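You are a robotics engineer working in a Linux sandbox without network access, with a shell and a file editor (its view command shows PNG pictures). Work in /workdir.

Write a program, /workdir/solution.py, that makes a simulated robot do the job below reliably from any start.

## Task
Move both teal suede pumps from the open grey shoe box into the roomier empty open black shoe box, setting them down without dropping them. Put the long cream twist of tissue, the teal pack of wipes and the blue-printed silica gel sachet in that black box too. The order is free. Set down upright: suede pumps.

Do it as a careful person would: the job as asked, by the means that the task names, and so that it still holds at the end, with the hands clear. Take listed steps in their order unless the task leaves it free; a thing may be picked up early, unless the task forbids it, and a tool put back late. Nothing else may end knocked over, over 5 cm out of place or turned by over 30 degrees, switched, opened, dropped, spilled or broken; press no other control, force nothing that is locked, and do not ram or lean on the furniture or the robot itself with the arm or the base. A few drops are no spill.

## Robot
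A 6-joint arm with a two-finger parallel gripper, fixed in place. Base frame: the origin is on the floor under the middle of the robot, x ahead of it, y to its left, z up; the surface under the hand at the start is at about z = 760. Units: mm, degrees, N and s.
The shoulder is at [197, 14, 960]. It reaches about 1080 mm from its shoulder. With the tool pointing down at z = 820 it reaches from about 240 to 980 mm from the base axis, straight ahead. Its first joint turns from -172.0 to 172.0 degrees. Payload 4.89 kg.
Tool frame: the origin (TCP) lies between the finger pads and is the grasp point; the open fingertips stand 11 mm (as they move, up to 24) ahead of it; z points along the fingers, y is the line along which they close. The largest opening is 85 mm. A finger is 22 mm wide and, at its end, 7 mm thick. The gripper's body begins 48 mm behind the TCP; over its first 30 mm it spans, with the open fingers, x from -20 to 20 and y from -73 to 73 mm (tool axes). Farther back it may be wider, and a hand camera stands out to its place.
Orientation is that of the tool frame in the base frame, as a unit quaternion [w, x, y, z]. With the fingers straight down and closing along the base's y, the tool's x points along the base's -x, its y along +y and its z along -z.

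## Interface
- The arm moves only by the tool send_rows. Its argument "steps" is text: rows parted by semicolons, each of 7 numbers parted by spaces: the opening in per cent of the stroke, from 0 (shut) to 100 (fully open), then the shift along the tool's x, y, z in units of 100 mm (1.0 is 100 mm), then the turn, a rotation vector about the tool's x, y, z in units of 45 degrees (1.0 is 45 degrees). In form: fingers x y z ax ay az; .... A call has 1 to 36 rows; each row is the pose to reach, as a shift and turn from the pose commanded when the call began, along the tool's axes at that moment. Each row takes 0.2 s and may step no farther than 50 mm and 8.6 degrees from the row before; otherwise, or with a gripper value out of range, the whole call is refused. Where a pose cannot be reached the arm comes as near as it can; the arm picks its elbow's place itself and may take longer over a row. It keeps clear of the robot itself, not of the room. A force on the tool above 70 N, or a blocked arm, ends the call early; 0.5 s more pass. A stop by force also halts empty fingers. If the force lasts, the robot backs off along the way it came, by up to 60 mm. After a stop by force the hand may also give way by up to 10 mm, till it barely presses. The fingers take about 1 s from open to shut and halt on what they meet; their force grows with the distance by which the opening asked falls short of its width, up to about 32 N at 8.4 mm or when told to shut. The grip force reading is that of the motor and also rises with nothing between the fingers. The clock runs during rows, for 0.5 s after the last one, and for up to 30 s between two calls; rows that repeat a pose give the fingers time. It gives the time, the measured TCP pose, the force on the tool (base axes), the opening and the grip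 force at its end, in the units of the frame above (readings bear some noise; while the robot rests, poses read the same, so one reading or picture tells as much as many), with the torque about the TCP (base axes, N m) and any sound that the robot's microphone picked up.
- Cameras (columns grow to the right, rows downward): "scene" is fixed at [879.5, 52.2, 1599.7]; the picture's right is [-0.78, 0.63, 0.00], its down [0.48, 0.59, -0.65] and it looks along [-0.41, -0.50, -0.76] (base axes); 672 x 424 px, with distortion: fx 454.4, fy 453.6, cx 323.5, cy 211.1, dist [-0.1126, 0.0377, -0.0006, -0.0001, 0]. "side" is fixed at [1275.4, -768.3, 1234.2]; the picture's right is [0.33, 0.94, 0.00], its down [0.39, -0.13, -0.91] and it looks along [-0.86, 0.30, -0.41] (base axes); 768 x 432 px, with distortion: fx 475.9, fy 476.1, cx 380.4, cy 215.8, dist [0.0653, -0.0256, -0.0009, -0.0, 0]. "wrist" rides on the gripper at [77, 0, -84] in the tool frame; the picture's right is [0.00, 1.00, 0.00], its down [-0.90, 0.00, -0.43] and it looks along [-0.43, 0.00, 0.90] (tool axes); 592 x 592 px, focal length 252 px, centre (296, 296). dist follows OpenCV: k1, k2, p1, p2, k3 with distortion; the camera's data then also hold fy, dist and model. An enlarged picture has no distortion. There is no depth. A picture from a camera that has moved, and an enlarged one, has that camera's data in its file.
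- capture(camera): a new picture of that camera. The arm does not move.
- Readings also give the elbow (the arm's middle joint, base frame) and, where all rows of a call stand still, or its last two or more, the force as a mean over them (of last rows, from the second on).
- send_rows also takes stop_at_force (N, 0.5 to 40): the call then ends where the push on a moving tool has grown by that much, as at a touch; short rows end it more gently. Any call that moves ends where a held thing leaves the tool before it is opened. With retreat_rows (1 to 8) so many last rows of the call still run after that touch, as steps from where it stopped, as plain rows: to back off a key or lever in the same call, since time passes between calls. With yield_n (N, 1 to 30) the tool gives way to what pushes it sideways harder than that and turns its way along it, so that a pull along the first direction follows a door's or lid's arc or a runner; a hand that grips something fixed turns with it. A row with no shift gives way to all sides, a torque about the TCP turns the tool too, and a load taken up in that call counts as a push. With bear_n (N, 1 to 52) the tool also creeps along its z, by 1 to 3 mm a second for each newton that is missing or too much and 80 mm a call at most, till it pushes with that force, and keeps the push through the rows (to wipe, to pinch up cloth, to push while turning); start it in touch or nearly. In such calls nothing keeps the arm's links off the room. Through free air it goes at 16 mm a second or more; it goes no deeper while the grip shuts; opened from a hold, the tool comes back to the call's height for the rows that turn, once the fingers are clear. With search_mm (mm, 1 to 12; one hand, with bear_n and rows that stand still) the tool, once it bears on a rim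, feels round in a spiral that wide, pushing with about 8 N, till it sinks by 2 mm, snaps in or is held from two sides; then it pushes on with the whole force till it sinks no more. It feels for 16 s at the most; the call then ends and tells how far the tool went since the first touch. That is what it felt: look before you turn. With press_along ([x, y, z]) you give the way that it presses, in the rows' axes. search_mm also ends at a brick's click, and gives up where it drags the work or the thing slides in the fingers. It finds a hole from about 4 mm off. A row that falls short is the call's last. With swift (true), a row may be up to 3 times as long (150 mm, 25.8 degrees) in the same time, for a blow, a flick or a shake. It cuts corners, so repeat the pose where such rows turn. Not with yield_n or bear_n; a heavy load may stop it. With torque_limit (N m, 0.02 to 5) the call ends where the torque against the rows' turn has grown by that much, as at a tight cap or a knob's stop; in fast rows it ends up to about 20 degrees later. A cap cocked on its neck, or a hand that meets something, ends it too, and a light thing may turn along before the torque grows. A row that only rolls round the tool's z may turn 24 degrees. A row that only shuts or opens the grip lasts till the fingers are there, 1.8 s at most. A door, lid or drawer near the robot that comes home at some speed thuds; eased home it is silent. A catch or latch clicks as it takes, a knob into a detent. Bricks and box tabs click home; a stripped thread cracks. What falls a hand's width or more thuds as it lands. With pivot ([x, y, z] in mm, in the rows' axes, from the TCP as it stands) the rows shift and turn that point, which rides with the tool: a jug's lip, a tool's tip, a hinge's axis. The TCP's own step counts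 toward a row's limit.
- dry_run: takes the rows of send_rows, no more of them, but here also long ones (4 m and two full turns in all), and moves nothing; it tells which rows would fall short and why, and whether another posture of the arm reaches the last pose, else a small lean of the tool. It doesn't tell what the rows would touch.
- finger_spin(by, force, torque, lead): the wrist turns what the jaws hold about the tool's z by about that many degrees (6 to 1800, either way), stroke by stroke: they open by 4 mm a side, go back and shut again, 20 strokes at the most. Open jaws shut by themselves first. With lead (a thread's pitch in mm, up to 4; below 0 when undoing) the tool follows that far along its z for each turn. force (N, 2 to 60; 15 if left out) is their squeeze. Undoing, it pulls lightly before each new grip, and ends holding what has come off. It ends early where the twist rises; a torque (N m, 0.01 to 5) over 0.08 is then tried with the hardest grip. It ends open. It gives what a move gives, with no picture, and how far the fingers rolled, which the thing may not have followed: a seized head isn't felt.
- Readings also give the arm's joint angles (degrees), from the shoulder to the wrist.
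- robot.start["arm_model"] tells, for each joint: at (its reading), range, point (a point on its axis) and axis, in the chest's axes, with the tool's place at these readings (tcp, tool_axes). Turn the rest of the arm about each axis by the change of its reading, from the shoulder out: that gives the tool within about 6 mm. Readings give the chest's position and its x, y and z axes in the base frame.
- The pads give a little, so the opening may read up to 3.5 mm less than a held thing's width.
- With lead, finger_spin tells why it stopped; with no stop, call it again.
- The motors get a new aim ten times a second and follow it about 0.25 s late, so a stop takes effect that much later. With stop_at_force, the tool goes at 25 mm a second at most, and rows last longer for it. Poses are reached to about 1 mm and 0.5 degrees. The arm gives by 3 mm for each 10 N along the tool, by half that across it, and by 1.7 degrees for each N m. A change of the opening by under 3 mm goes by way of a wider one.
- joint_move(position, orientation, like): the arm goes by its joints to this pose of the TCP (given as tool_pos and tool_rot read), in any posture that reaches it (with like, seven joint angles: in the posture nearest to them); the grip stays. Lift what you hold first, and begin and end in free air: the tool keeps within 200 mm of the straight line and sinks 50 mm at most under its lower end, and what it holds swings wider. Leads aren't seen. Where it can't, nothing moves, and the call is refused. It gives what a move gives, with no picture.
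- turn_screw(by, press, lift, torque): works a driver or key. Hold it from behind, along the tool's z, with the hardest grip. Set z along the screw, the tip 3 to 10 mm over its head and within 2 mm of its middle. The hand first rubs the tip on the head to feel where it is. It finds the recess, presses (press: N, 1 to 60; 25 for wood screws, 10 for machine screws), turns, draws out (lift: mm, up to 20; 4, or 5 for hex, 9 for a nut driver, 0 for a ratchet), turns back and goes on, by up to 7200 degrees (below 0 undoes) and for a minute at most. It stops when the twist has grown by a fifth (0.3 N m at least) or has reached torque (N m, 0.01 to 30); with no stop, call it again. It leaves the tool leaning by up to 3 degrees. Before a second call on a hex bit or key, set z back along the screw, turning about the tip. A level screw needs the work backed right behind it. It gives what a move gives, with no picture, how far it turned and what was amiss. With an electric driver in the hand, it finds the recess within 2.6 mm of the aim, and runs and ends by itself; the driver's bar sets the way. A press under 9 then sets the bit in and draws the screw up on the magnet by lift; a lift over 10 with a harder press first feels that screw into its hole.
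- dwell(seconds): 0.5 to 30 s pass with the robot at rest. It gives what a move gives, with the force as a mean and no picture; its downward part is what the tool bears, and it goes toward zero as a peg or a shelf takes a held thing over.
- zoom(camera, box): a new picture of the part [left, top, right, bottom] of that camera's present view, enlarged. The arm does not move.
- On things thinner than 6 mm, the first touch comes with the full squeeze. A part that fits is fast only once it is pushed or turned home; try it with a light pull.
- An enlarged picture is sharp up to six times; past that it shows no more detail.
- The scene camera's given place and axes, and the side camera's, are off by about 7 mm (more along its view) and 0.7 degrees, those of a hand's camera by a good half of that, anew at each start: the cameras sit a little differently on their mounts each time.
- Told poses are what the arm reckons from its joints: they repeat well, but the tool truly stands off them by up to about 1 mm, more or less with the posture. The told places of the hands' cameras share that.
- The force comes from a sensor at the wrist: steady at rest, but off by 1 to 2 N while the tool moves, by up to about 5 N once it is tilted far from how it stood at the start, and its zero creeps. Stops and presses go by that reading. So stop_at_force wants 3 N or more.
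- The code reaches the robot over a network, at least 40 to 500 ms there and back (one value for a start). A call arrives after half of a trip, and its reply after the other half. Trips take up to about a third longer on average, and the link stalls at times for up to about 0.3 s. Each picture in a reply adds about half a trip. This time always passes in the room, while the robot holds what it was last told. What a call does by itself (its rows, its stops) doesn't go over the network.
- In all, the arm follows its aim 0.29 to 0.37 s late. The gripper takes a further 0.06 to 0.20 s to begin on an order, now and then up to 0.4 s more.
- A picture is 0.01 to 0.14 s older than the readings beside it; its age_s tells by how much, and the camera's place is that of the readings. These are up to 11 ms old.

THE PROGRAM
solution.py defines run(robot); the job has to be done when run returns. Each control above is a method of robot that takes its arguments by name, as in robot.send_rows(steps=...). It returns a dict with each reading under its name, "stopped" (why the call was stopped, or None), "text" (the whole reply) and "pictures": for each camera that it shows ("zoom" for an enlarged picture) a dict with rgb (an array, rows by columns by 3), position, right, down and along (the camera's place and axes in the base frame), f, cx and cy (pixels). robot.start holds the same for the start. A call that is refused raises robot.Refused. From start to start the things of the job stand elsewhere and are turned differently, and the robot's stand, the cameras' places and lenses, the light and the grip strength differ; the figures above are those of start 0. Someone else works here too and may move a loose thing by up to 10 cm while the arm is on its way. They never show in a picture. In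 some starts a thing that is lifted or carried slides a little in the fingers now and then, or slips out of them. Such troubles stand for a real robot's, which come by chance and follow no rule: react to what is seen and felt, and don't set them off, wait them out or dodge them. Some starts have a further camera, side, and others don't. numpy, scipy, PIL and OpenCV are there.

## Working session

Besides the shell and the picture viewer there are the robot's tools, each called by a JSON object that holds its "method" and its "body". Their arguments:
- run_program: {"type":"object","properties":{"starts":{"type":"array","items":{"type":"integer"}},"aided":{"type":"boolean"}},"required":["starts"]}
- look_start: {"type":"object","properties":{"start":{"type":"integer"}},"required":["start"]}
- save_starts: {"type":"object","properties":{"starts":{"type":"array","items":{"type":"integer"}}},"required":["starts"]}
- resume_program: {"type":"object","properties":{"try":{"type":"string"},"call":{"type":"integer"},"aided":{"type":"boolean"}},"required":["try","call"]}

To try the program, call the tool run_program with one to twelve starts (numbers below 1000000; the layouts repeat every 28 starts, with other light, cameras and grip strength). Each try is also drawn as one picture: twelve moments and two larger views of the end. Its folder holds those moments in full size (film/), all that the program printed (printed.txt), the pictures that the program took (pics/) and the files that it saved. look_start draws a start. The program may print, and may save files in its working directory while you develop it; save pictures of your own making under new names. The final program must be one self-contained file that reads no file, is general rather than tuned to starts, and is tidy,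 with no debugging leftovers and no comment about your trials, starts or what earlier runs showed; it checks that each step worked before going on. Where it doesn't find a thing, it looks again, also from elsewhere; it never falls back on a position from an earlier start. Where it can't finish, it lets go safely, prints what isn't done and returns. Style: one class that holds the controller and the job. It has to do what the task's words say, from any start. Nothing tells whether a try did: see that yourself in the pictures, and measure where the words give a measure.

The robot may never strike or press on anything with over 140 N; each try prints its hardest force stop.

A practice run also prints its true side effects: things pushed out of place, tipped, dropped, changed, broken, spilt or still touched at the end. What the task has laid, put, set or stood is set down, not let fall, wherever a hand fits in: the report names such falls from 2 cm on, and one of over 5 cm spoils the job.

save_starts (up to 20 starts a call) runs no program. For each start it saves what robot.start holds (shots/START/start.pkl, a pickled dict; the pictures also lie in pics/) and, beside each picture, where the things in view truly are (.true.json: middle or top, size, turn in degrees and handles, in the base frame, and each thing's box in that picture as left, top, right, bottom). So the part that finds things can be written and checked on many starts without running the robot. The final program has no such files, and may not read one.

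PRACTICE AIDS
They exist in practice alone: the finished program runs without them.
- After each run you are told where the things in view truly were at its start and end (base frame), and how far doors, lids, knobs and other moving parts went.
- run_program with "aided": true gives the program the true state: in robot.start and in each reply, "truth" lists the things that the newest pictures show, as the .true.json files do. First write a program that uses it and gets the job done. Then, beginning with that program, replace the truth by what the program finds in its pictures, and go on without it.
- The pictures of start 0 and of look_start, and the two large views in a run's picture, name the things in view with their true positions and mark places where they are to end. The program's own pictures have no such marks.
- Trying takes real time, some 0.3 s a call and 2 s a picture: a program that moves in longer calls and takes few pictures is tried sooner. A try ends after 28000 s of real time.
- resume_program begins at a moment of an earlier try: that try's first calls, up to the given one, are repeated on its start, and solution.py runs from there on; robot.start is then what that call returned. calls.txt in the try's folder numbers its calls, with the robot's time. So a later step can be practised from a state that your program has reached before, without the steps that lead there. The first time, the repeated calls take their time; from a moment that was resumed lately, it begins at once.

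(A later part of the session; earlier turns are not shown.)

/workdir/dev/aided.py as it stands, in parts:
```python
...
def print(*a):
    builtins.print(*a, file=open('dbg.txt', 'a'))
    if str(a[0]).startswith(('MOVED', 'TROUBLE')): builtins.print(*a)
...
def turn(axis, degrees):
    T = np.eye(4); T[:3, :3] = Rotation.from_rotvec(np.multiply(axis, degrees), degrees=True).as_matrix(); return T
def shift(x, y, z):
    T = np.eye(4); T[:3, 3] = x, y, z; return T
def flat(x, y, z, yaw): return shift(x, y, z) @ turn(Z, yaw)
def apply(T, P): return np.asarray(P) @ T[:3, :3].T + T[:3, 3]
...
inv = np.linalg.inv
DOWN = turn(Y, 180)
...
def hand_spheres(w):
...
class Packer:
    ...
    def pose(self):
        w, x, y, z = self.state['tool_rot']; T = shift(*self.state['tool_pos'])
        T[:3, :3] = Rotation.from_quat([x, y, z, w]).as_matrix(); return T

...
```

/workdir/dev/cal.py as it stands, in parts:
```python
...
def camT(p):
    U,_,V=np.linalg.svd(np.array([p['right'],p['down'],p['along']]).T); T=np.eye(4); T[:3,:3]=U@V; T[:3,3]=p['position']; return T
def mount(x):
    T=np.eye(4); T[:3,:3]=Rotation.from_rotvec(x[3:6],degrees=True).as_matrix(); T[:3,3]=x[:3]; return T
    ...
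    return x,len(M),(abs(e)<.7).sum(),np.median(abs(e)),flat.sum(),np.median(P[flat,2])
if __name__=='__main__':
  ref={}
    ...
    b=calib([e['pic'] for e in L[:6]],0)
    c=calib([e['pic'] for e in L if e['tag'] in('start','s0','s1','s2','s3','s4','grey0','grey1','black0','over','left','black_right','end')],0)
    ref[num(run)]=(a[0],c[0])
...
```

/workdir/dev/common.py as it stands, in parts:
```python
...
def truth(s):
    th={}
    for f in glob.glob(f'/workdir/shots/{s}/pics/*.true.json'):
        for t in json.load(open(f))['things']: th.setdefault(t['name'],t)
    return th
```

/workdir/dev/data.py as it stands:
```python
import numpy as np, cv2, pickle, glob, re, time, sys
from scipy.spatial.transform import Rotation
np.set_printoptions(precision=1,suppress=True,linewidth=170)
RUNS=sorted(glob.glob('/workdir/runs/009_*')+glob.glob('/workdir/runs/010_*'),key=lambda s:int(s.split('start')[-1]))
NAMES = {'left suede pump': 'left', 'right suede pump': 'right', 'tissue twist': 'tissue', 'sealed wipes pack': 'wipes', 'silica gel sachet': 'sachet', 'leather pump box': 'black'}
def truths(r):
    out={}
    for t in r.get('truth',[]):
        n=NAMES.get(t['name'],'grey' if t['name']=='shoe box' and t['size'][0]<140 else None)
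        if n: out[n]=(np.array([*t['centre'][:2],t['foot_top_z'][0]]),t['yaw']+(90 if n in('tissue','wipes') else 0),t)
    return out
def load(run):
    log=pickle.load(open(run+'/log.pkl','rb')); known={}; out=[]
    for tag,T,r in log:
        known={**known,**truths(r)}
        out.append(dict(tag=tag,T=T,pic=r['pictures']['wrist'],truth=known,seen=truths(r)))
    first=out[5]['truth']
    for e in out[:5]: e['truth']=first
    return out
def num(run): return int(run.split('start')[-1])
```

```bash
cd /workdir/dev && cat > per.py <<'E'
from data import *
import itertools
from types import SimpleNamespace
from scipy.optimize import least_squares, minimize
from scipy import ndimage
from aided import turn, shift, flat, apply, wrap, inv, DOWN, tip_length, hand_spheres, X, Y, Z
from cal import camT, mount
from builtins import print
MOUNTS=pickle.load(open('/workdir/dev/mounts.pkl','rb'))
TABLE, FLOOR, RIM = 760.0, 762.0, 857.0
def mkview(e,x,opening=85):
    p=e['pic']; v=SimpleNamespace(rgb=p['rgb'],pose=camT(p)@mount(x),K=np.array([[p['f'],0,p['cx']],[0,p['f'],p['cy']],[0,0,1]]),tool=e['T'],tag=e['tag'])
    v.clear=np.ones(v.rgb.shape[:2],np.uint8)
    S=hand_spheres(opening); S=S[S[:,2]>-100]; S=S[S[:,0]<40]
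    C=apply(inv(v.pose)@v.tool,S[:,:3])
    for c,r in zip(C,S[:,3]):
        if c[2]>15:
            u=v.K@c/c[2]; cv2.circle(v.clear,(int(u[0]),int(u[1])),int((r+5)*p['f']/c[2]),0,-1)
    v.clear[int(p['cy']+.5*p['f']):]=0
    return v
def project(v,P):
    q=apply(inv(v.pose),P)@v.K.T; return q[...,:2]/np.maximum(q[...,2:],1)
def lay(v,image,frame,half,step):
    G=np.array([[step,0,-half],[0,step,-half],[0,0,0],[0,0,1]])
    H=v.K@(inv(v.pose)@frame@G)[:3]; n=int(2*half/step)+1
    out=cv2.warpPerspective(image,H,(n,n),flags=cv2.INTER_LINEAR|cv2.WARP_INVERSE_MAP)
    out[np.add.outer(H[2,1]*np.arange(n),H[2,0]*np.arange(n))+H[2,2]<20]=0
    return out
def yaw_of(T): return np.degrees(np.arctan2(T[1,0],T[0,0]))
def views(run,tags=None):
    L=load(run); x=MOUNTS[num(run)][0]
    out=[]
    for e in L:
        if tags is None or e['tag'] in tags:
            v=mkview(e,x); v.truth=e['truth']; v.seen=e['seen']; out.append(v)
    return out
def tile(ims,cols,name='t.png'):
    ims=[cv2.cvtColor(i,cv2.COLOR_GRAY2RGB) if i.ndim==2 else i for i in ims]
    h=max(i.shape[0] for i in ims); w=max(i.shape[1] for i in ims)
    ims=[cv2.copyMakeBorder(i,0,h-i.shape[0],0,w-i.shape[1],0) for i in ims]
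    while len(ims)%cols: ims.append(np.zeros_like(ims[0]))
    cv2.imwrite('/workdir/dev/'+name,np.vstack([np.hstack(ims[i:i+cols]) for i in range(0,len(ims),cols)])[:,:,::-1])
E
cat > box.py <<'E'
from per import *
RIMS={'black':(179,279),'grey':(130,277)}
def edges(V,frame,half,step):
    total=count=0
    for v in V:
        im=lay(v,cv2.GaussianBlur(np.log(v.rgb.astype(np.float32)+20),(0,0),.7),frame,half,step)
        ok=cv2.erode(lay(v,v.clear,frame,half,step),np.ones((5,5)))
        g=cv2.Sobel(im,-1,1,0)/8+1j*cv2.Sobel(im,-1,0,1)/8
        total=total+ok*(g*g).sum(2)/((abs(g)**2).sum(2)+.004); count=count+ok.astype(float)
    return total/np.maximum(count,min(2,len(V)))
def search(V,name,centre,half,step=3,D=None):
    frame=shift(*centre,RIM)
    if D is None: D=edges(V,frame,half,step)
    n=len(D); a,b=(int(round(s/2/step)) for s in RIMS[name]); out=[]
    for yaw in np.arange(0,180,1.5):
        M=cv2.getRotationMatrix2D(((n-1)/2,)*2,yaw,1)
        E=cv2.warpAffine(np.real(D*np.exp(-2j*np.radians(yaw))).astype(np.float32),M,(n,n))
        long,short=cv2.blur(E,(2,2*b)),cv2.blur(-E,(2*a,2))
        long=cv2.dilate(long,np.ones((1,2))); short=cv2.dilate(short,np.ones((2,1)))
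        S=np.array([np.roll(long,a,1),np.roll(long,-a,1),np.roll(short,b,0),np.roll(short,-b,0)])
        S=(S.mean(0)+S.min(0))/2
        _,s,_,(i,j)=cv2.minMaxLoc(S)
        out.append((s,frame@turn(Z,yaw)@shift((i-1)*step-half,(j-1)*step-half,TABLE-RIM)))
    return sorted(out,key=lambda e:-e[0])
if __name__=='__main__':
  ims=[]
  for run in RUNS:
    V=views(run,('start','s0','s1','s2','s3','s4')); t=time.time()
    D=edges(V,shift(600,-480,RIM),540,3); line=f'{num(run)} '
    for name in RIMS:
        c=search(V,name,(600,-480),540,D=D); s,T=c[0]; p,yaw,_=V[0].truth[name]
        second=[k for k,U in c if np.linalg.norm(U[:2,3]-T[:2,3])>25 or abs((yaw_of(U)-yaw_of(T)+90)%180-90)>10][0]
        line+=f'{name} {s:.2f} ({second:.2f}) {T[:2,3]-p[:2]} {(yaw_of(T)-yaw+90)%180-90:.1f} | '
    print(line,'%.1fs'%(time.time()-t))
    if len(ims)<4: ims+=[(abs(D)*255).astype(np.uint8)]
  tile(ims+[V[1].rgb*V[1].clear[...,None]],5)
E
python box.py
```

```text
1 black 0.74 (0.40) [-2.2  0. ] 1.5 | grey 0.71 (0.50) [-0.3 -1. ] 0.5 |  0.8s
2 black 0.72 (0.39) [-1.   0.2] -0.5 | grey 0.59 (0.51) [-0.3 -1. ] 0.5 |  0.8s
3 black 0.66 (0.37) [-2.7 -1.3] -1.0 | grey 0.66 (0.26) [0.5 1.5] -1.0 |  0.8s
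7 black 0.69 (0.46) [ 0.  -0.6] -1.0 | grey 0.65 (0.38) [2.  1.5] -1.0 |  0.8s
9 black 0.75 (0.42) [-1.1 -1. ] 0.5 | grey 0.70 (0.43) [-0.1  0.7] 0.5 |  0.9s
12 black 0.65 (0.39) [-2.5 -2.2] 0.5 | grey 0.58 (0.37) [-1.  -1.9] 0.5 |  0.8s
14 black 0.70 (0.32) [-2.1 -1.6] -0.5 | grey 0.68 (0.27) [-0.9 -0.2] 0.5 |  0.8s
26 black 0.69 (0.41) [ 0.6 -4.3] 1.5 | grey 0.58 (0.37) [ 0.9 -1.1] -1.0 |  0.8s
100 black 0.73 (0.43) [-4.1 -0.7] 0.5 | grey 0.68 (0.35) [-0.9 -0.2] 0.5 |  0.8s
101 black 0.74 (0.41) [ 1.3 -0.8] -0.5 | grey 0.66 (0.39) [-0.5 -4.4] 0.5 |  0.9s
102 black 0.80 (0.38) [-1.7  1. ] 0.0 | grey 0.60 (0.50) [-2.5  0.9] 0.5 |  0.8s
103 black 0.68 (0.26) [ 0.2 -2.3] 1.0 | grey 0.69 (0.30) [ 2.1 -1.3] 0.5 |  0.7s
104 black 0.68 (0.39) [ 0.  -0.6] -1.0 | grey 0.69 (0.36) [-0.9 -0.2] 0.5 |  0.6s
105 black 0.62 (0.36) [-0.6 -1.1] 0.5 | grey 0.66 (0.26) [1.4 0.2] -1.0 |  0.6s
106 black 0.64 (0.31) [-1.7 -2.1] 1.5 | grey 0.67 (0.32) [1.4 0.2] -1.0 |  0.6s
107 black 0.70 (0.40) [-1.5 -2.5] 0.5 | grey 0.59 (0.36) [-0.3 -1. ] 0.5 |  0.6s
109 black 0.71 (0.37) [ 2.1 -2. ] 0.0 | grey 0.71 (0.25) [ 0.6 -1.7] 0.5 |  0.6s
111 black 0.78 (0.38) [-0.3 -3.6] 0.5 | grey 0.69 (0.33) [-0.5 -4.4] 0.5 |  0.6s
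120 black 0.66 (0.35) [ 1.5 -3.2] 0.5 | grey 0.68 (0.24) [-0.1 -2.6] 0.5 |  0.6s
122 black 0.67 (0.33) [0.3 0.9] 0.5 | grey 0.70 (0.26) [0.  0.1] 0.5 |  0.6s
```

View /workdir/dev/t.png

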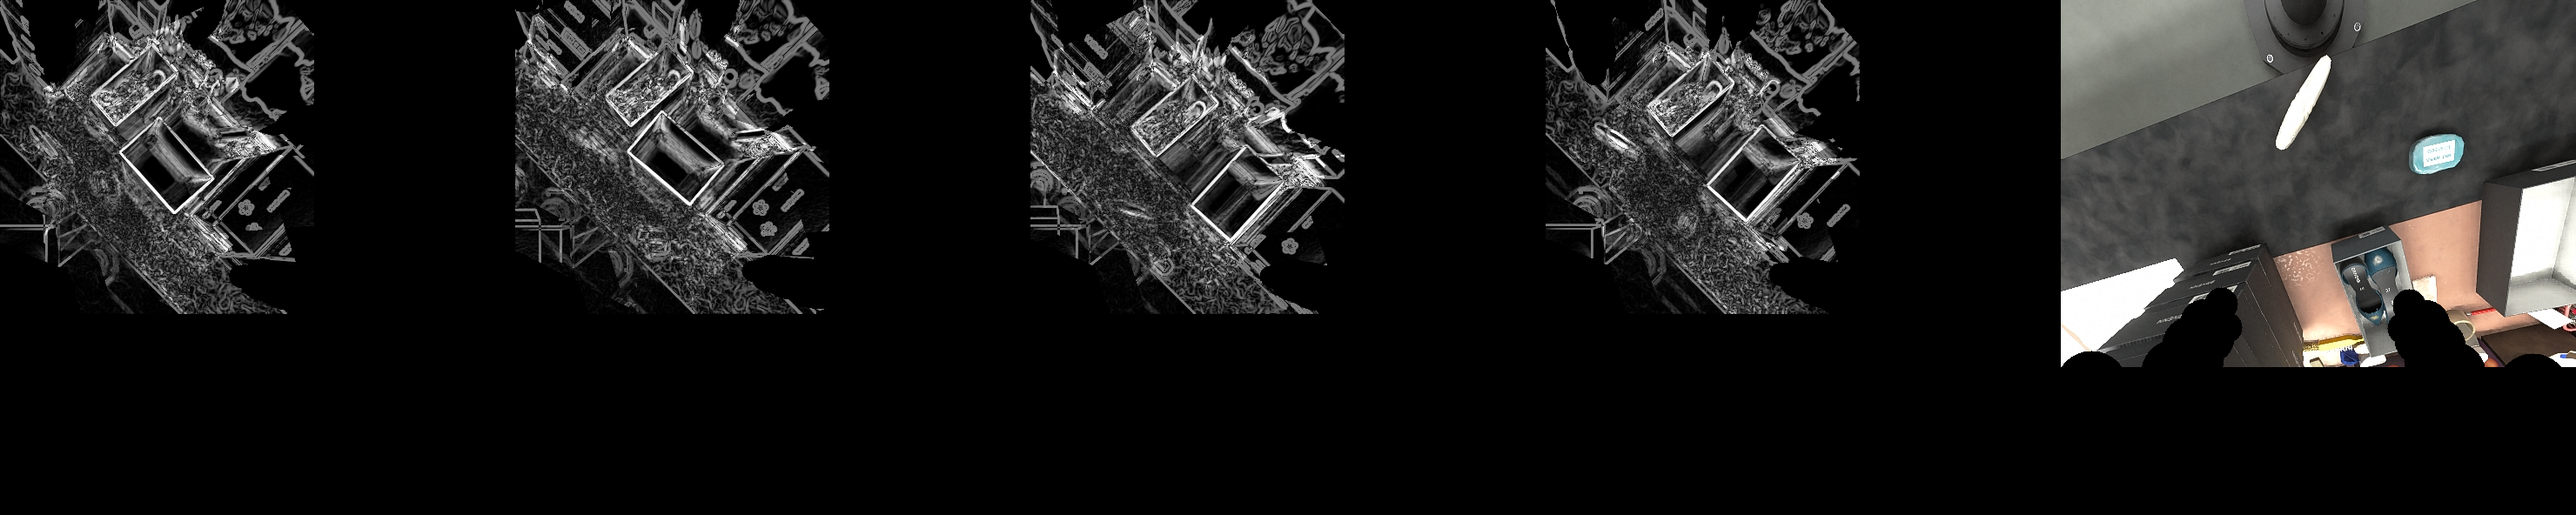

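```bash
cd /workdir/dev && python - <<'E'
s=open('per.py').read()
s=s.replace("""    out=[]
    for e in L:
        if tags is None or e['tag'] in tags:
            v=mkview(e,x); v.truth=e['truth']; v.seen=e['seen']; out.append(v)""","""    out=[]; k=-1; order=['sachet','left','right','tissue','wipes']
    for e in L:
        if e['tag']=='over': k+=1
        name=order[max(k,0)]; w=dict(sachet=36,left=7,right=7,tissue=32,wipes=65)[name]
        w=w if e['tag'] in('shut','up','arrived','down') else w+12 if e['tag']=='left' else 44 if (e['tag'],name)==('over','left') else 42 if (e['tag'],name)==('over','wipes') else 85
        if tags is None or e['tag'] in tags:
            v=mkview(e,x,w); v.truth=e['truth']; v.seen=e['seen']; v.name=name; out.append(v)""")
open('per.py','w').write(s)
E
cat > box2.py <<'E'
from box import *
def climb(score,T,size=4):
    move=lambda p: T@flat(p[0],p[1],0,p[2]/2)
    r=minimize(lambda p:-score(move(p)),np.zeros(3),method='Nelder-Mead',options=dict(initial_simplex=np.vstack([np.zeros(3),np.eye(3)*size]),xatol=.15,fatol=1e-3))
    return -r.fun,move(r.x)
def refine(V,name,T,wh=None):
    frame=shift(*T[:2,3],RIM); D=edges(V,frame,200,2); D=ndimage.gaussian_filter(D,1.2)
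    seen=sum(cv2.erode(lay(v,v.clear,frame,200,2),np.ones((9,9))) for v in V)>0
    a,b=np.array(wh or RIMS[name])/2; s=np.linspace(-.94,.94,40)
    P=np.array([[(a*e,b*t,0) for t in s] for e in(-1,1)]+[[(a*t,b*e,0) for t in s] for e in(-1,1)])
    at=lambda T:((apply(T,P)[...,1::-1]-frame[1::-1,3]+200)/2).transpose(2,0,1)
    ok=ndimage.map_coordinates(seen,at(T),order=0)
    sides=lambda T:np.real(ndimage.map_coordinates(D,at(T),order=1)*np.exp(-2j*np.radians(yaw_of(T))))*np.array([1,1,-1,-1])[:,None]*ok
    sc,T=climb(lambda T:sides(T).sum()/ok.sum(),T)
    return sc,T,sides(T).sum(1)/np.maximum(ok.sum(1),1),ok.sum(1)
if __name__=='__main__':
  res={}
  for run in RUNS:
    V=views(run)
    sets=[('survey',n,V[:6]) for n in RIMS]+[('g01','grey',V[6:8])]+[(v.tag+(v.name if v.tag=='arrived' else ''),'black',[v]) for v in V if v.tag in('black0','black_right','end','arrived')]
    for tag,name,W in sets:
        p,yaw,_=W[0].truth[name]; T=flat(*p,yaw)
        sc,U,sd,n=refine(W,name,T@flat(2,-2,0,1)); d=inv(T)@U
        sw=W[0].pose[:3,3]-U[:3,3]
        res.setdefault((tag,name),[]).append([sc,*(U[:2,3]-T[:2,3]),yaw_of(d),sd[n>8].min(),min(n[:2].sum(),n[2:].sum())])
  np.set_printoptions(precision=2)
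  for k,v in res.items():
    v=np.array(v); print(k,'score min %.2f'%v[:,0].min(),'mean',v[:,1:4].mean(0),'max',abs(v[:,1:4]).max(0),'side',v[:,4].min().round(2),v[:,5].min())
E
python box2.py
```

```text
('survey', 'black') score min 0.68 mean [-0.39 -0.03 -0.22] max [2.17 1.6  0.66] side 0.36 80.0
('survey', 'grey') score min 0.59 mean [-0.01  0.39  0.23] max [1.74 2.87 0.5 ] side 0.36 79.0
('g01', 'grey') score min 0.55 mean [-0.04  0.09  0.19] max [1.08 2.11 0.4 ] side 0.33 80.0
('black0', 'black') score min 0.66 mean [ 0.43 -0.64 -0.23] max [2.44 2.34 0.75] side 0.55 40.0
('arrivedsachet', 'black') score min 0.66 mean [-0.67 -0.18 -0.8 ] max [2.18 1.86 1.47] side 0.4 24.0
('arrivedleft', 'black') score min 0.41 mean [ 0.35 -1.8  -0.32] max [3.34 4.75 2.  ] side 0.08 18.0
('black_right', 'black') score min 0.63 mean [ 0.73 -0.97 -0.36] max [2.45 3.07 0.85] side 0.51 40.0
('arrivedright', 'black') score min 0.60 mean [-0.21  1.15 -0.08] max [1.84 3.48 1.36] side 0.1 16.0
('arrivedtissue', 'black') score min 0.47 mean [-1.32  2.04 -1.3 ] max [5.48 6.48 2.22] side 0.42 5.0
('arrivedwipes', 'black') score min 0.58 mean [-1.38 -0.51 -0.02] max [3.62 2.87 0.81] side -0.13 34.0
('end', 'black') score min 0.60 mean [ 0.67 -0.96 -0.36] max [2.27 2.88 0.74] side 0.47 40.0
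```

```bash
cd /workdir/dev && cat > teal.py <<'E'
from per import *
ims=[]
for run in RUNS:
    V=views(run,('grey1',)); v=V[0]; p,yaw,_=v.truth['grey']; F=flat(p[0],p[1],795,yaw)
    im=lay(v,v.rgb,F,160,1)[:,70:250]
    f=cv2.GaussianBlur(im.astype(np.float32),(0,0),1)+8
    t=np.log((f[...,1]+f[...,2])/2/f[...,0])
    ims.append(np.vstack([im,cv2.cvtColor(np.clip(t*200+60,0,255).astype(np.uint8),cv2.COLOR_GRAY2RGB)]))
tile(ims,10)
E
python teal.py
```

```text
(no output)
```

View /workdir/dev/t.png

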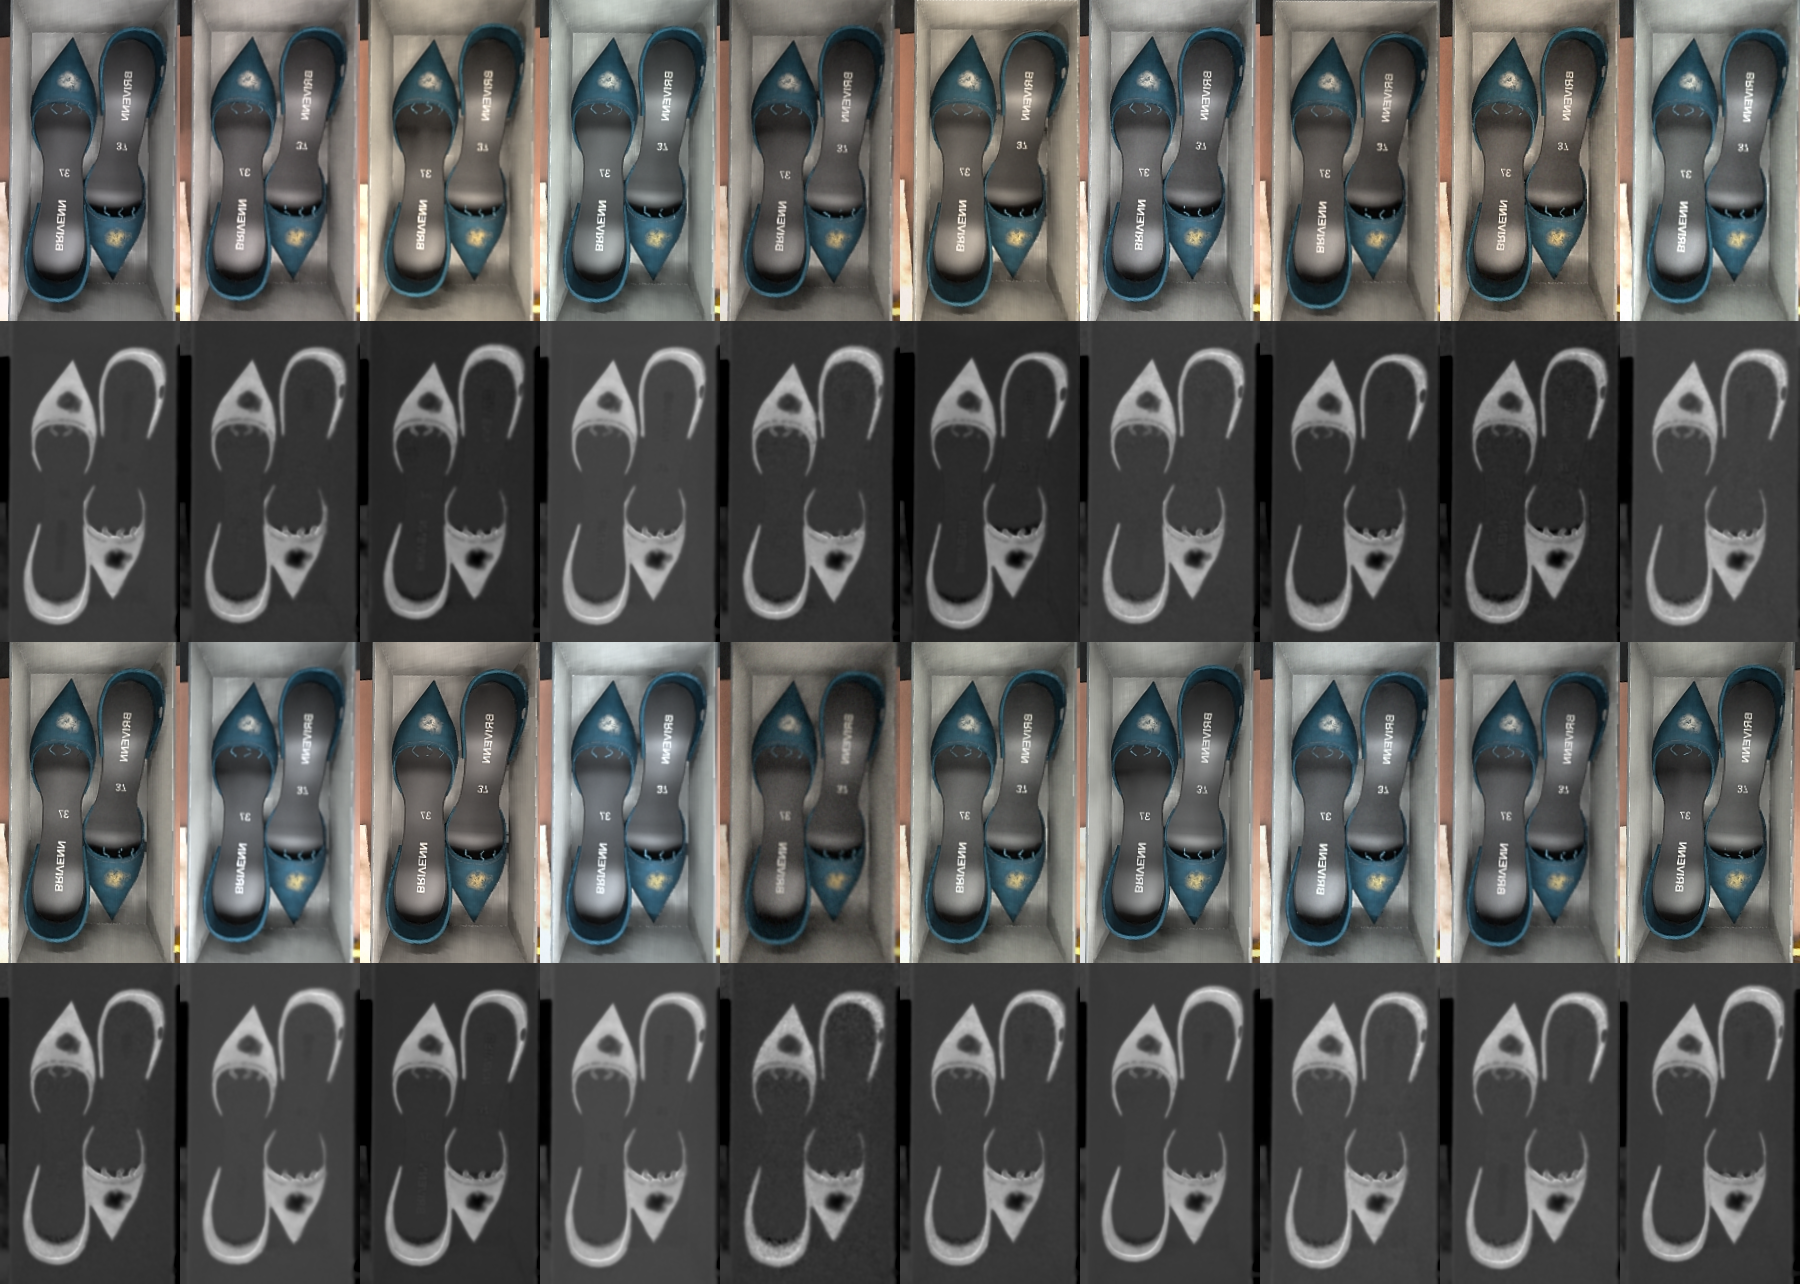

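```bash
cd /workdir/dev && cat > shoefit.py <<'E'
from per import *
def tealness(v):
    f=cv2.GaussianBlur(v.rgb.astype(np.float32),(0,0),.8)+8
    t=np.log((f[...,1]+f[...,2])/2/f[...,0]); mid=(f.max(2)>40)&(f.max(2)<230)&(abs(t)<.2)
    return np.clip((t-np.median(t[mid])-.08)/.4,0,1)
# rows: sole edge xyz, top line xyz
VAMP=np.array([[-22,3,12,-22,3,13],[-28,22,8,-27,20,18],[-28,50,6,-22,42,30],[-16,90,5,-12,52,38],[0,127,5,2,54,40],[20,90,5,16,52,38],[37,55,6,30,42,30],[40,25,8,36,20,18],[28,3,12,28,3,13]],float)
HEEL=np.array([[22.5,-49,33,23.5,-49,34],[25,-70,38,26.5,-68,50],[25.5,-90,41,28,-92,68],[22,-105,42,24,-108,76],[13,-116,43,15,-118,79],[0,-120,43,0,-122,80]],float)
def strips(VAMP,HEEL,side):
    H=np.vstack([HEEL,HEEL[-2::-1]*(-1,1,1,-1,1,1)])
    return [S.reshape(-1,2,3)*(side,1,1) for S in (VAMP,H)]
def draw(v,T,St,box,k=2,thick=3.5):
    m=np.zeros(((box[3]-box[1])*k,(box[2]-box[0])*k),np.uint8)
    for S in St:
        W=apply(T,S); U=np.round(((project(v,W)-box[:2]+.5)*k-.5)*16).astype(np.int32)
        for a,b in zip(U,U[1:]):
            cv2.fillConvexPoly(m,np.array([a[0],a[1],b[1]]),255,8,4); cv2.fillConvexPoly(m,np.array([a[0],b[0],b[1]]),255,8,4)
        d=apply(inv(v.pose),W[len(W)//2,1])[2]
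        cv2.polylines(m,[U[:,1].copy()],False,255,max(1,int(round(thick*k*v.K[0,0]/d))-1),8,4)
    return cv2.resize(m,None,fx=1/k,fy=1/k,interpolation=cv2.INTER_AREA).astype(np.float32)/255
def shoeT(t,name):
    p,yaw,_=t[name]; return flat(*p,yaw)@shift(-5.5 if name=='left' else 5.5,0,0)
def cropbox(v,T,pad=8):
    C=apply(T,np.array(list(itertools.product((-45,45),(-130,130),(0,85))))); U=project(v,C)
    return np.r_[np.clip(U.min(0)-pad,0,590),np.clip(U.max(0)+pad,2,592)].astype(int)
if __name__=='__main__':
    items=[]
    for run in RUNS[::2]:
        for v in views(run,('grey0','grey1','black_right','black_tissue','over')):
            if v.tag=='over' and v.name not in('left','right'): continue
            t=tealness(v)
            for name in ('left','right'):
                if name=='right' and v.tag=='black_right' or v.tag=='over' and v.name!=name: continue
                T=shoeT(v.truth,name); b=cropbox(v,T); c=np.s_[b[1]:b[3],b[0]:b[2]]
                items.append((v,T,1 if name=='left' else -1,b,(t[c]-.5)*v.clear[c]))
    print(len(items))
    def score(A,B): 
        St={s:strips(A,B,s) for s in(1,-1)}
        return sum((draw(v,T,St[s],b)*t).sum()*(np.linalg.norm(v.pose[:3,3]-T[:3,3])/252)**2 for v,T,s,b,t in items)/len(items)
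    A,B=VAMP.copy(),HEEL.copy(); best=score(A,B); print(best)
    for step in (3,2,1,1):
        for M in (A,B):
            for i in np.ndindex(M.shape):
                if M is B and i[0]==len(B)-1 and i[1] in(0,3): continue
                for d in (step,-step):
                    M[i]+=d; s=score(A,B)
                    if s>best+.3: best=s; break
                    M[i]-=d
        print(step,best,flush=True)
    print(A.round().astype(int).tolist()); print(B.round().astype(int).tolist()); pickle.dump((A,B),open('shoe.pkl','wb'))
    ims=[]
    for v,T,s,b,t in items[:10]+items[-10:]:
        m=draw(v,T,strips(A,B,s),b); im=np.dstack([m*255,(t+.5)*255,(t+.5)*255]).astype(np.uint8); k=380/max(im.shape); ims.append(cv2.resize(im,None,fx=k,fy=k))
    tile(ims,5)
E
time python shoefit.py
```

```text
90
1833.2787199126822
3 2208.0970213558885
2 2279.6437515584257
1 2296.3705391906533
1 2301.8771242949024
[[-20, 5, 12, -22, 10, 16], [-26, 23, 8, -26, 25, 16], [-31, 53, 5, -22, 43, 27], [-19, 87, 8, -11, 50, 34], [0, 124, 9, 3, 52, 35], [23, 93, 7, 20, 51, 33], [40, 60, 9, 33, 42, 32], [37, 27, 8, 36, 23, 18], [28, 5, 12, 29, 7, 16]]
[[22, -49, 33, 24, -53, 34], [25, -72, 41, 26, -71, 52], [28, -90, 40, 28, -92, 64], [23, -108, 45, 24, -107, 75], [14, -119, 45, 15, -118, 77], [0, -123, 46, 0, -120, 82]]
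real	0m28.057s
user	0m28.311s
sys	0m1.443s
```

View /workdir/dev/t.png

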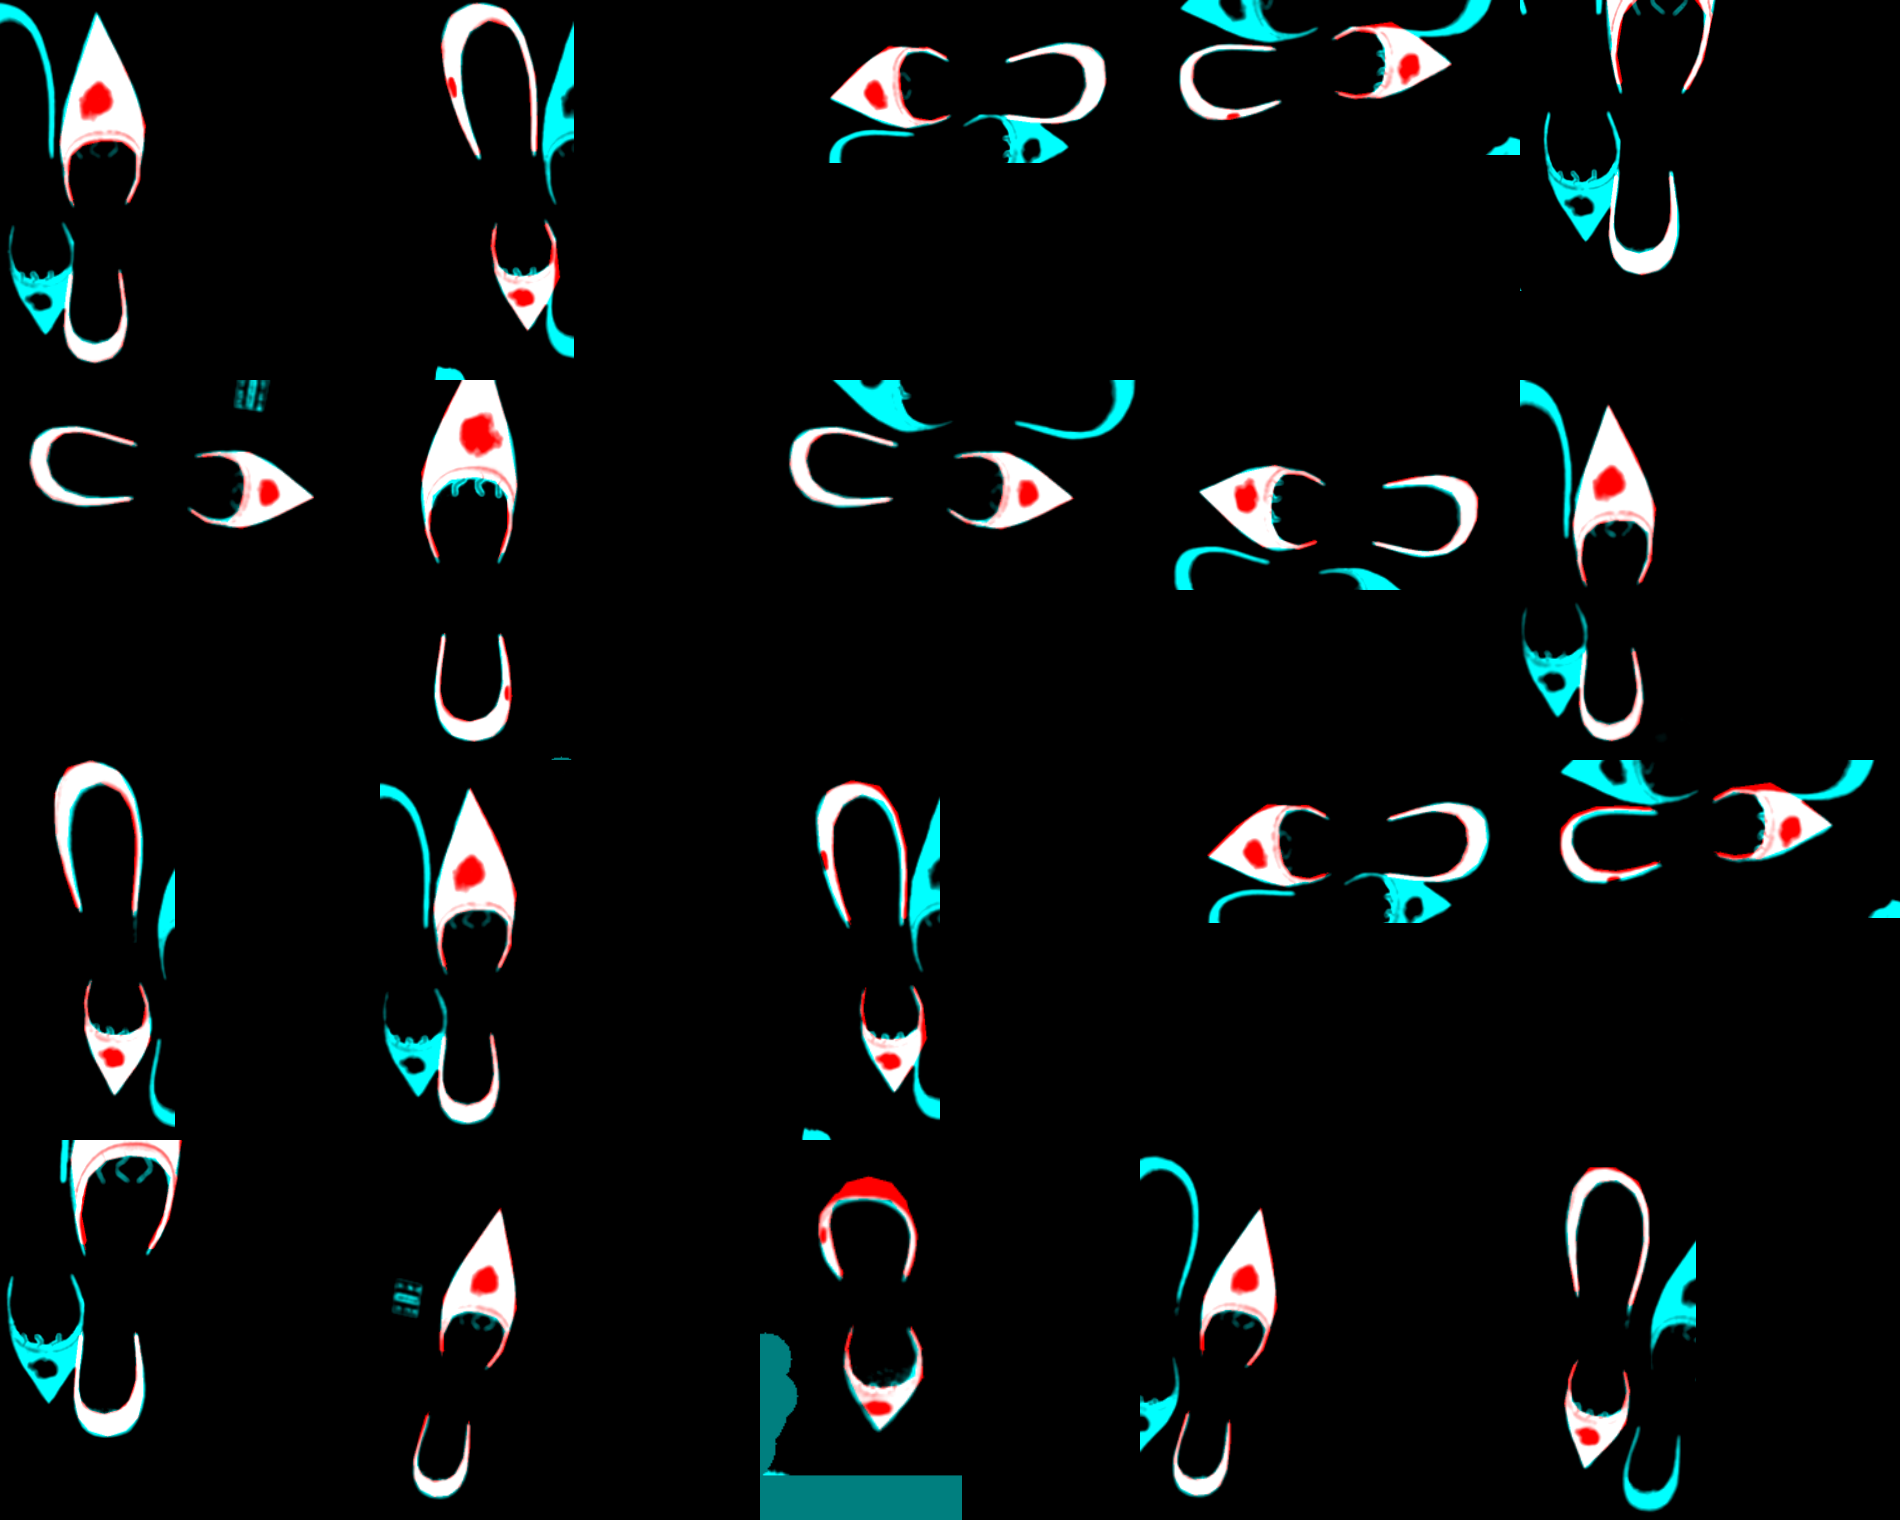

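```bash
cd /workdir/dev && cat > shoe.py <<'E'
from per import *
from shoefit import tealness, shoeT
VAMP=np.array([[-20,5,12,-22,10,16],[-26,23,8,-26,25,16],[-31,53,5,-22,43,27],[-19,87,8,-11,50,34],[0,124,9,3,52,35],[23,93,7,20,51,33],[40,60,9,33,42,32],[37,27,8,36,23,18],[28,5,12,29,7,16]],float).reshape(-1,2,3)
H=np.array([[22,-49,33,24,-53,34],[25,-72,41,26,-71,52],[28,-90,40,28,-92,64],[23,-108,45,24,-107,75],[14,-119,45,15,-118,77],[0,-123,46,0,-120,82]],float).reshape(-1,2,3)
COUNTER=np.vstack([H,H[-2::-1]*(-1,1,1)])
SIDE={'left':1,'right':-1}
def sample(im,uv):
    return cv2.remap(im,uv.astype(np.float32),None,cv2.INTER_LINEAR,borderValue=0)
def match(V,T,name):
    out=[]
    for S in (VAMP,COUNTER):
        W=apply(T,S*(SIDE[name],1,1)); hit=area=0
        for v in V:
            U=project(v,W); lo=np.clip(U.min((0,1)).astype(int)-6,0,590); hi=np.clip(U.max((0,1)).astype(int)+6,lo+2,592)
            U=np.round(np.clip((U-lo)*2+.5,-4000,4000)*16).astype(np.int32); m=np.zeros((hi-lo)[::-1]*2,np.uint8)
            for a,b in zip(U,U[1:]):
                cv2.fillPoly(m,[np.array([a[0],a[1],b[1],b[0]])],255,8,4)
            scale=v.K[0,0]/max(60,apply(inv(v.pose),W[4,1])[2])
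            cv2.polylines(m,[U[:,1].copy()],False,255,max(1,round(7*scale)-1),8,4)
            c=np.s_[lo[1]:hi[1],lo[0]:hi[0]]; m=cv2.resize(m,None,fx=.5,fy=.5,interpolation=cv2.INTER_AREA)*v.clear[c]/(255*scale**2)
            hit+=(m*v.teal[c]).sum(); area+=m.sum()
        out.append((hit,area))
    return np.array(out)
def climb(score,T,free=3,size=4,pivot=np.eye(4)):
    def move(p):
        p=np.r_[p,np.zeros(6-free)]; return T@pivot@shift(p[0],p[1],p[3])@turn([p[4],p[5]*2,p[2]],.5)@inv(pivot)
    r=minimize(lambda p:-score(move(p)),np.zeros(free),method='Nelder-Mead',options=dict(initial_simplex=np.vstack([np.zeros(free),np.eye(free)*size]),xatol=.2,fatol=1e9))
    return move(r.x)
def fit(V,T,name,free=3):
    gain=lambda T:(match(V,T,name)@(1,-.45))@(1,1.5)
    T=climb(gain,T,free,5,shift(0,0,35)); T=climb(gain,T,free,2,shift(0,0,35)); m=match(V,T,name)
    return gain(T)/len(V),m[:,0]/np.maximum(m[:,1],300),T
def sweep(V,centre,half):
    pts=np.vstack([VAMP[2:7].mean(1),VAMP[4:5,0],VAMP[1:8,1],COUNTER[:,1],COUNTER[3:8].mean(1)])-(2,0,0)
    g=np.arange(-half,half+1,6.); grid=np.array([(x,y,0) for x in g for y in g]); out=[]
    soft=[cv2.GaussianBlur(v.teal*v.clear,(0,0),2.5) for v in V]
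    for yaw in range(0,360,6):
        T=flat(*centre,FLOOR,yaw); P=apply(T,pts)+grid[:,None]
        s=sum(sample(t,project(v,P)) for v,t in zip(V,soft))/len(V); s=np.sqrt(s[:,:13].mean(1)*s[:,13:].mean(1)); k=s.argmax()
        out.append((s[k],shift(*grid[k])@T))
    out.sort(key=lambda e:-e[0]); keep=[]
    for s,T in out:
        if all(np.linalg.norm(apply(T,(0,100,0))-apply(U,(0,100,0)))>45 for _,U in keep): keep.append((s,T))
    return keep[:4]
if __name__=='__main__':
  res={}
  for run in RUNS:
    V=views(run,('grey0','grey1','over','black_right','black_tissue','end','up','arrived'))
    for v in V: v.teal=tealness(v)
    t=time.time(); c=sweep(V[:2],V[0].truth['grey'][0][:2],90); line=f'{num(run)} {np.round([s*100 for s,_ in c])} '
    for s,T in c[:3]:
        f={n:fit(V[:2],T,n) for n in SIDE}; n=max(f,key=lambda n:f[n][0]); d=inv(shoeT(V[0].truth,n))@f[n][2]
        line+=f"| {n} {f['left'][0]:.0f}/{f['right'][0]:.0f} {f[n][1]*100} "+(f"{d[:2,3]} {yaw_of(d):.1f} " if s>c[2][0] else '')
    print(line,'%.1fs'%(time.time()-t))
E
python shoe.py
```

```text
1 [73. 56. 47. 46.] | left 2560/2119 [82.7 92. ] [-0.5  0.8] 0.4 | right 1333/1577 [73.8 87.9] [ 0.1 -0.3] -0.1 | left 557/517 [59.9 59.5]  0.9s
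2 [69. 54. 46. 45.] | left 2388/1990 [81. 90.] [0.5 1.2] 0.3 | right 1278/1480 [72.6 86.7] [ 0.5 -1.1] -0.1 | left 494/459 [57.4 60.3]  0.9s
3 [68. 59. 48. 41.] | left 2204/1814 [80.3 87.7] [-0.7 -0. ] 0.2 | right 1376/1601 [72.1 85.2] [ 0.5 -0.4] -0.2 | left 361/304 [55.7 50.3]  0.8s
7 [74. 59. 46. 41.] | left 2578/2140 [84.  91.4] [0.7 0.2] 0.4 | right 1431/1683 [75.2 90.5] [-0.3 -0.6] 0.0 | left 515/471 [57.8 60. ]  0.9s
9 [71. 60. 45. 41.] | left 2236/1826 [81.3 89.5] [ 0.7 -0.9] 0.3 | right 1443/1678 [73.4 87.6] [-0.8  0.3] -0.0 | left 410/364 [50.5 63.2]  0.8s
12 [68. 50. 47. 43.] | left 2498/2120 [81.2 89. ] [-0.7 -0.4] 0.2 | left 308/110 [61.5 36.7] [-35.1 -11.4] 166.8 | right 137/306 [56.1 49.3]  0.9s
14 [72. 58. 47. 46.] | left 2577/2130 [82.9 91.2] [1.2 1.1] 0.3 | right 1336/1594 [74.9 87.3] [-1.2 -1.6] -0.1 | left 2576/2129 [83.1 91. ]  0.6s
26 [71. 55. 48. 43.] | left 2657/2260 [81.5 90.7] [-0.1 -1.1] 0.3 | right 1105/1334 [71.2 86. ] [1.1 1.1] -0.1 | left 431/406 [61.7 48.5]  0.6s
100 [69. 54. 45. 40.] | left 2443/2018 [81.9 88. ] [-0.2  1. ] 0.3 | right 1253/1484 [72.1 85.1] [ 0.3 -1.1] -0.1 | left 475/433 [57.3 58.9]  0.5s
101 [69. 57. 46. 41.] | left 2420/2025 [81.4 89.9] [-0.9 -1. ] 0.3 | right 1286/1493 [73.  87.7] [1.4 0.1] -0.2 | left 495/457 [58.3 58.7]  0.7s
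102 [70. 59. 47. 47.] | left 2578/2134 [83.2 91.7] [0.2 1.8] 0.2 | right 1340/1581 [74.4 87.4] [-1.  -1.4] -0.2 | left 2578/2138 [83.  91.6]  0.8s
103 [72. 60. 42. 37.] | left 2275/1894 [81.1 88.9] [ 0.6 -1.2] 0.3 | right 1414/1645 [73.5 87.6] [-0.5  0.1] -0.1 | left -557/-563 [22.8 55.8]  0.7s
104 [70. 58. 46. 41.] | left 2539/2095 [82.8 91.5] [-0.4  0.1] 0.3 | right 1330/1576 [73.6 87.5] [ 0.5 -0.1] 0.0 | left 537/492 [58.3 60.9]  0.7s
105 [71. 57. 46. 41.] | left 2447/2046 [81.8 89.1] [ 0.1 -0.7] 0.2 | right 1255/1480 [73.6 86.9] [0.7 0.6] -0.1 | left 490/446 [59.2 56.7]  0.7s
106 [69. 55. 43. 40.] | left 2292/1942 [78.4 88.5] [ 0.2 -0.4] 0.4 | right 1147/1350 [69.9 81.6] [0.6 0.4] -0.1 | left 451/404 [58.4 54.9]  0.7s
107 [71. 56. 46. 45.] | left 2468/2039 [82.2 89.2] [-0.9  0.2] 0.2 | right 1329/1548 [72.8 86.8] [0.2 0.4] -0.0 | left 475/443 [56.4 60.8]  0.7s
109 [72. 60. 49. 45.] | left 2321/1869 [83.2 87.9] [ 0.9 -0.1] 0.3 | right 1519/1784 [75.4 90.7] [-0.   0.1] -0.1 | left 392/351 [56.9 51.6]  0.7s
111 [71. 58. 47. 42.] | left 2512/2096 [82.5 90.8] [-0.5 -1.2] 0.4 | right 1300/1536 [74.3 88.2] [0.8 0.2] -0.0 | left 521/486 [58.3 60.9]  0.7s
120 [70. 58. 46. 41.] | left 2496/2115 [81.7 91.4] [-0.9 -0.9] 0.5 | right 1252/1489 [74.4 87.1] [2.  0.8] -0.1 | left 518/475 [59.9 57.8]  0.7s
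122 [72. 61. 49. 42.] | left 2380/1953 [83.4 90.4] [-0.5  0.1] 0.4 | right 1537/1788 [75.5 89.9] [ 0.4 -0.5] -0.0 | left 445/396 [57.7 53.6]  0.7s
```

```bash
cd /workdir/dev && cat > small0.py <<'E'
from per import *
ims=[]
for run in RUNS[::2]:
    V=views(run,('s0','s1','over','shut','end','left')); row=[]
    for n,z in (('tissue',777),('wipes',775),('sachet',763)):
        for v in [V[0] if n=='tissue' else V[1]]+[v for v in V if v.name==n and v.tag in('over','shut','left')]:
            p,yaw,_=v.truth[n]; h=100 if n=='tissue' else 65 if n=='wipes' else 40
            row.append(lay(v,v.rgb*np.maximum(v.clear,1)[...,None],flat(p[0],p[1],p[2]+z-760,yaw),h,h/79)[:158,:158])
    ims+=row
tile(ims,12)
E
python small0.py
```

```text
(no output)
```

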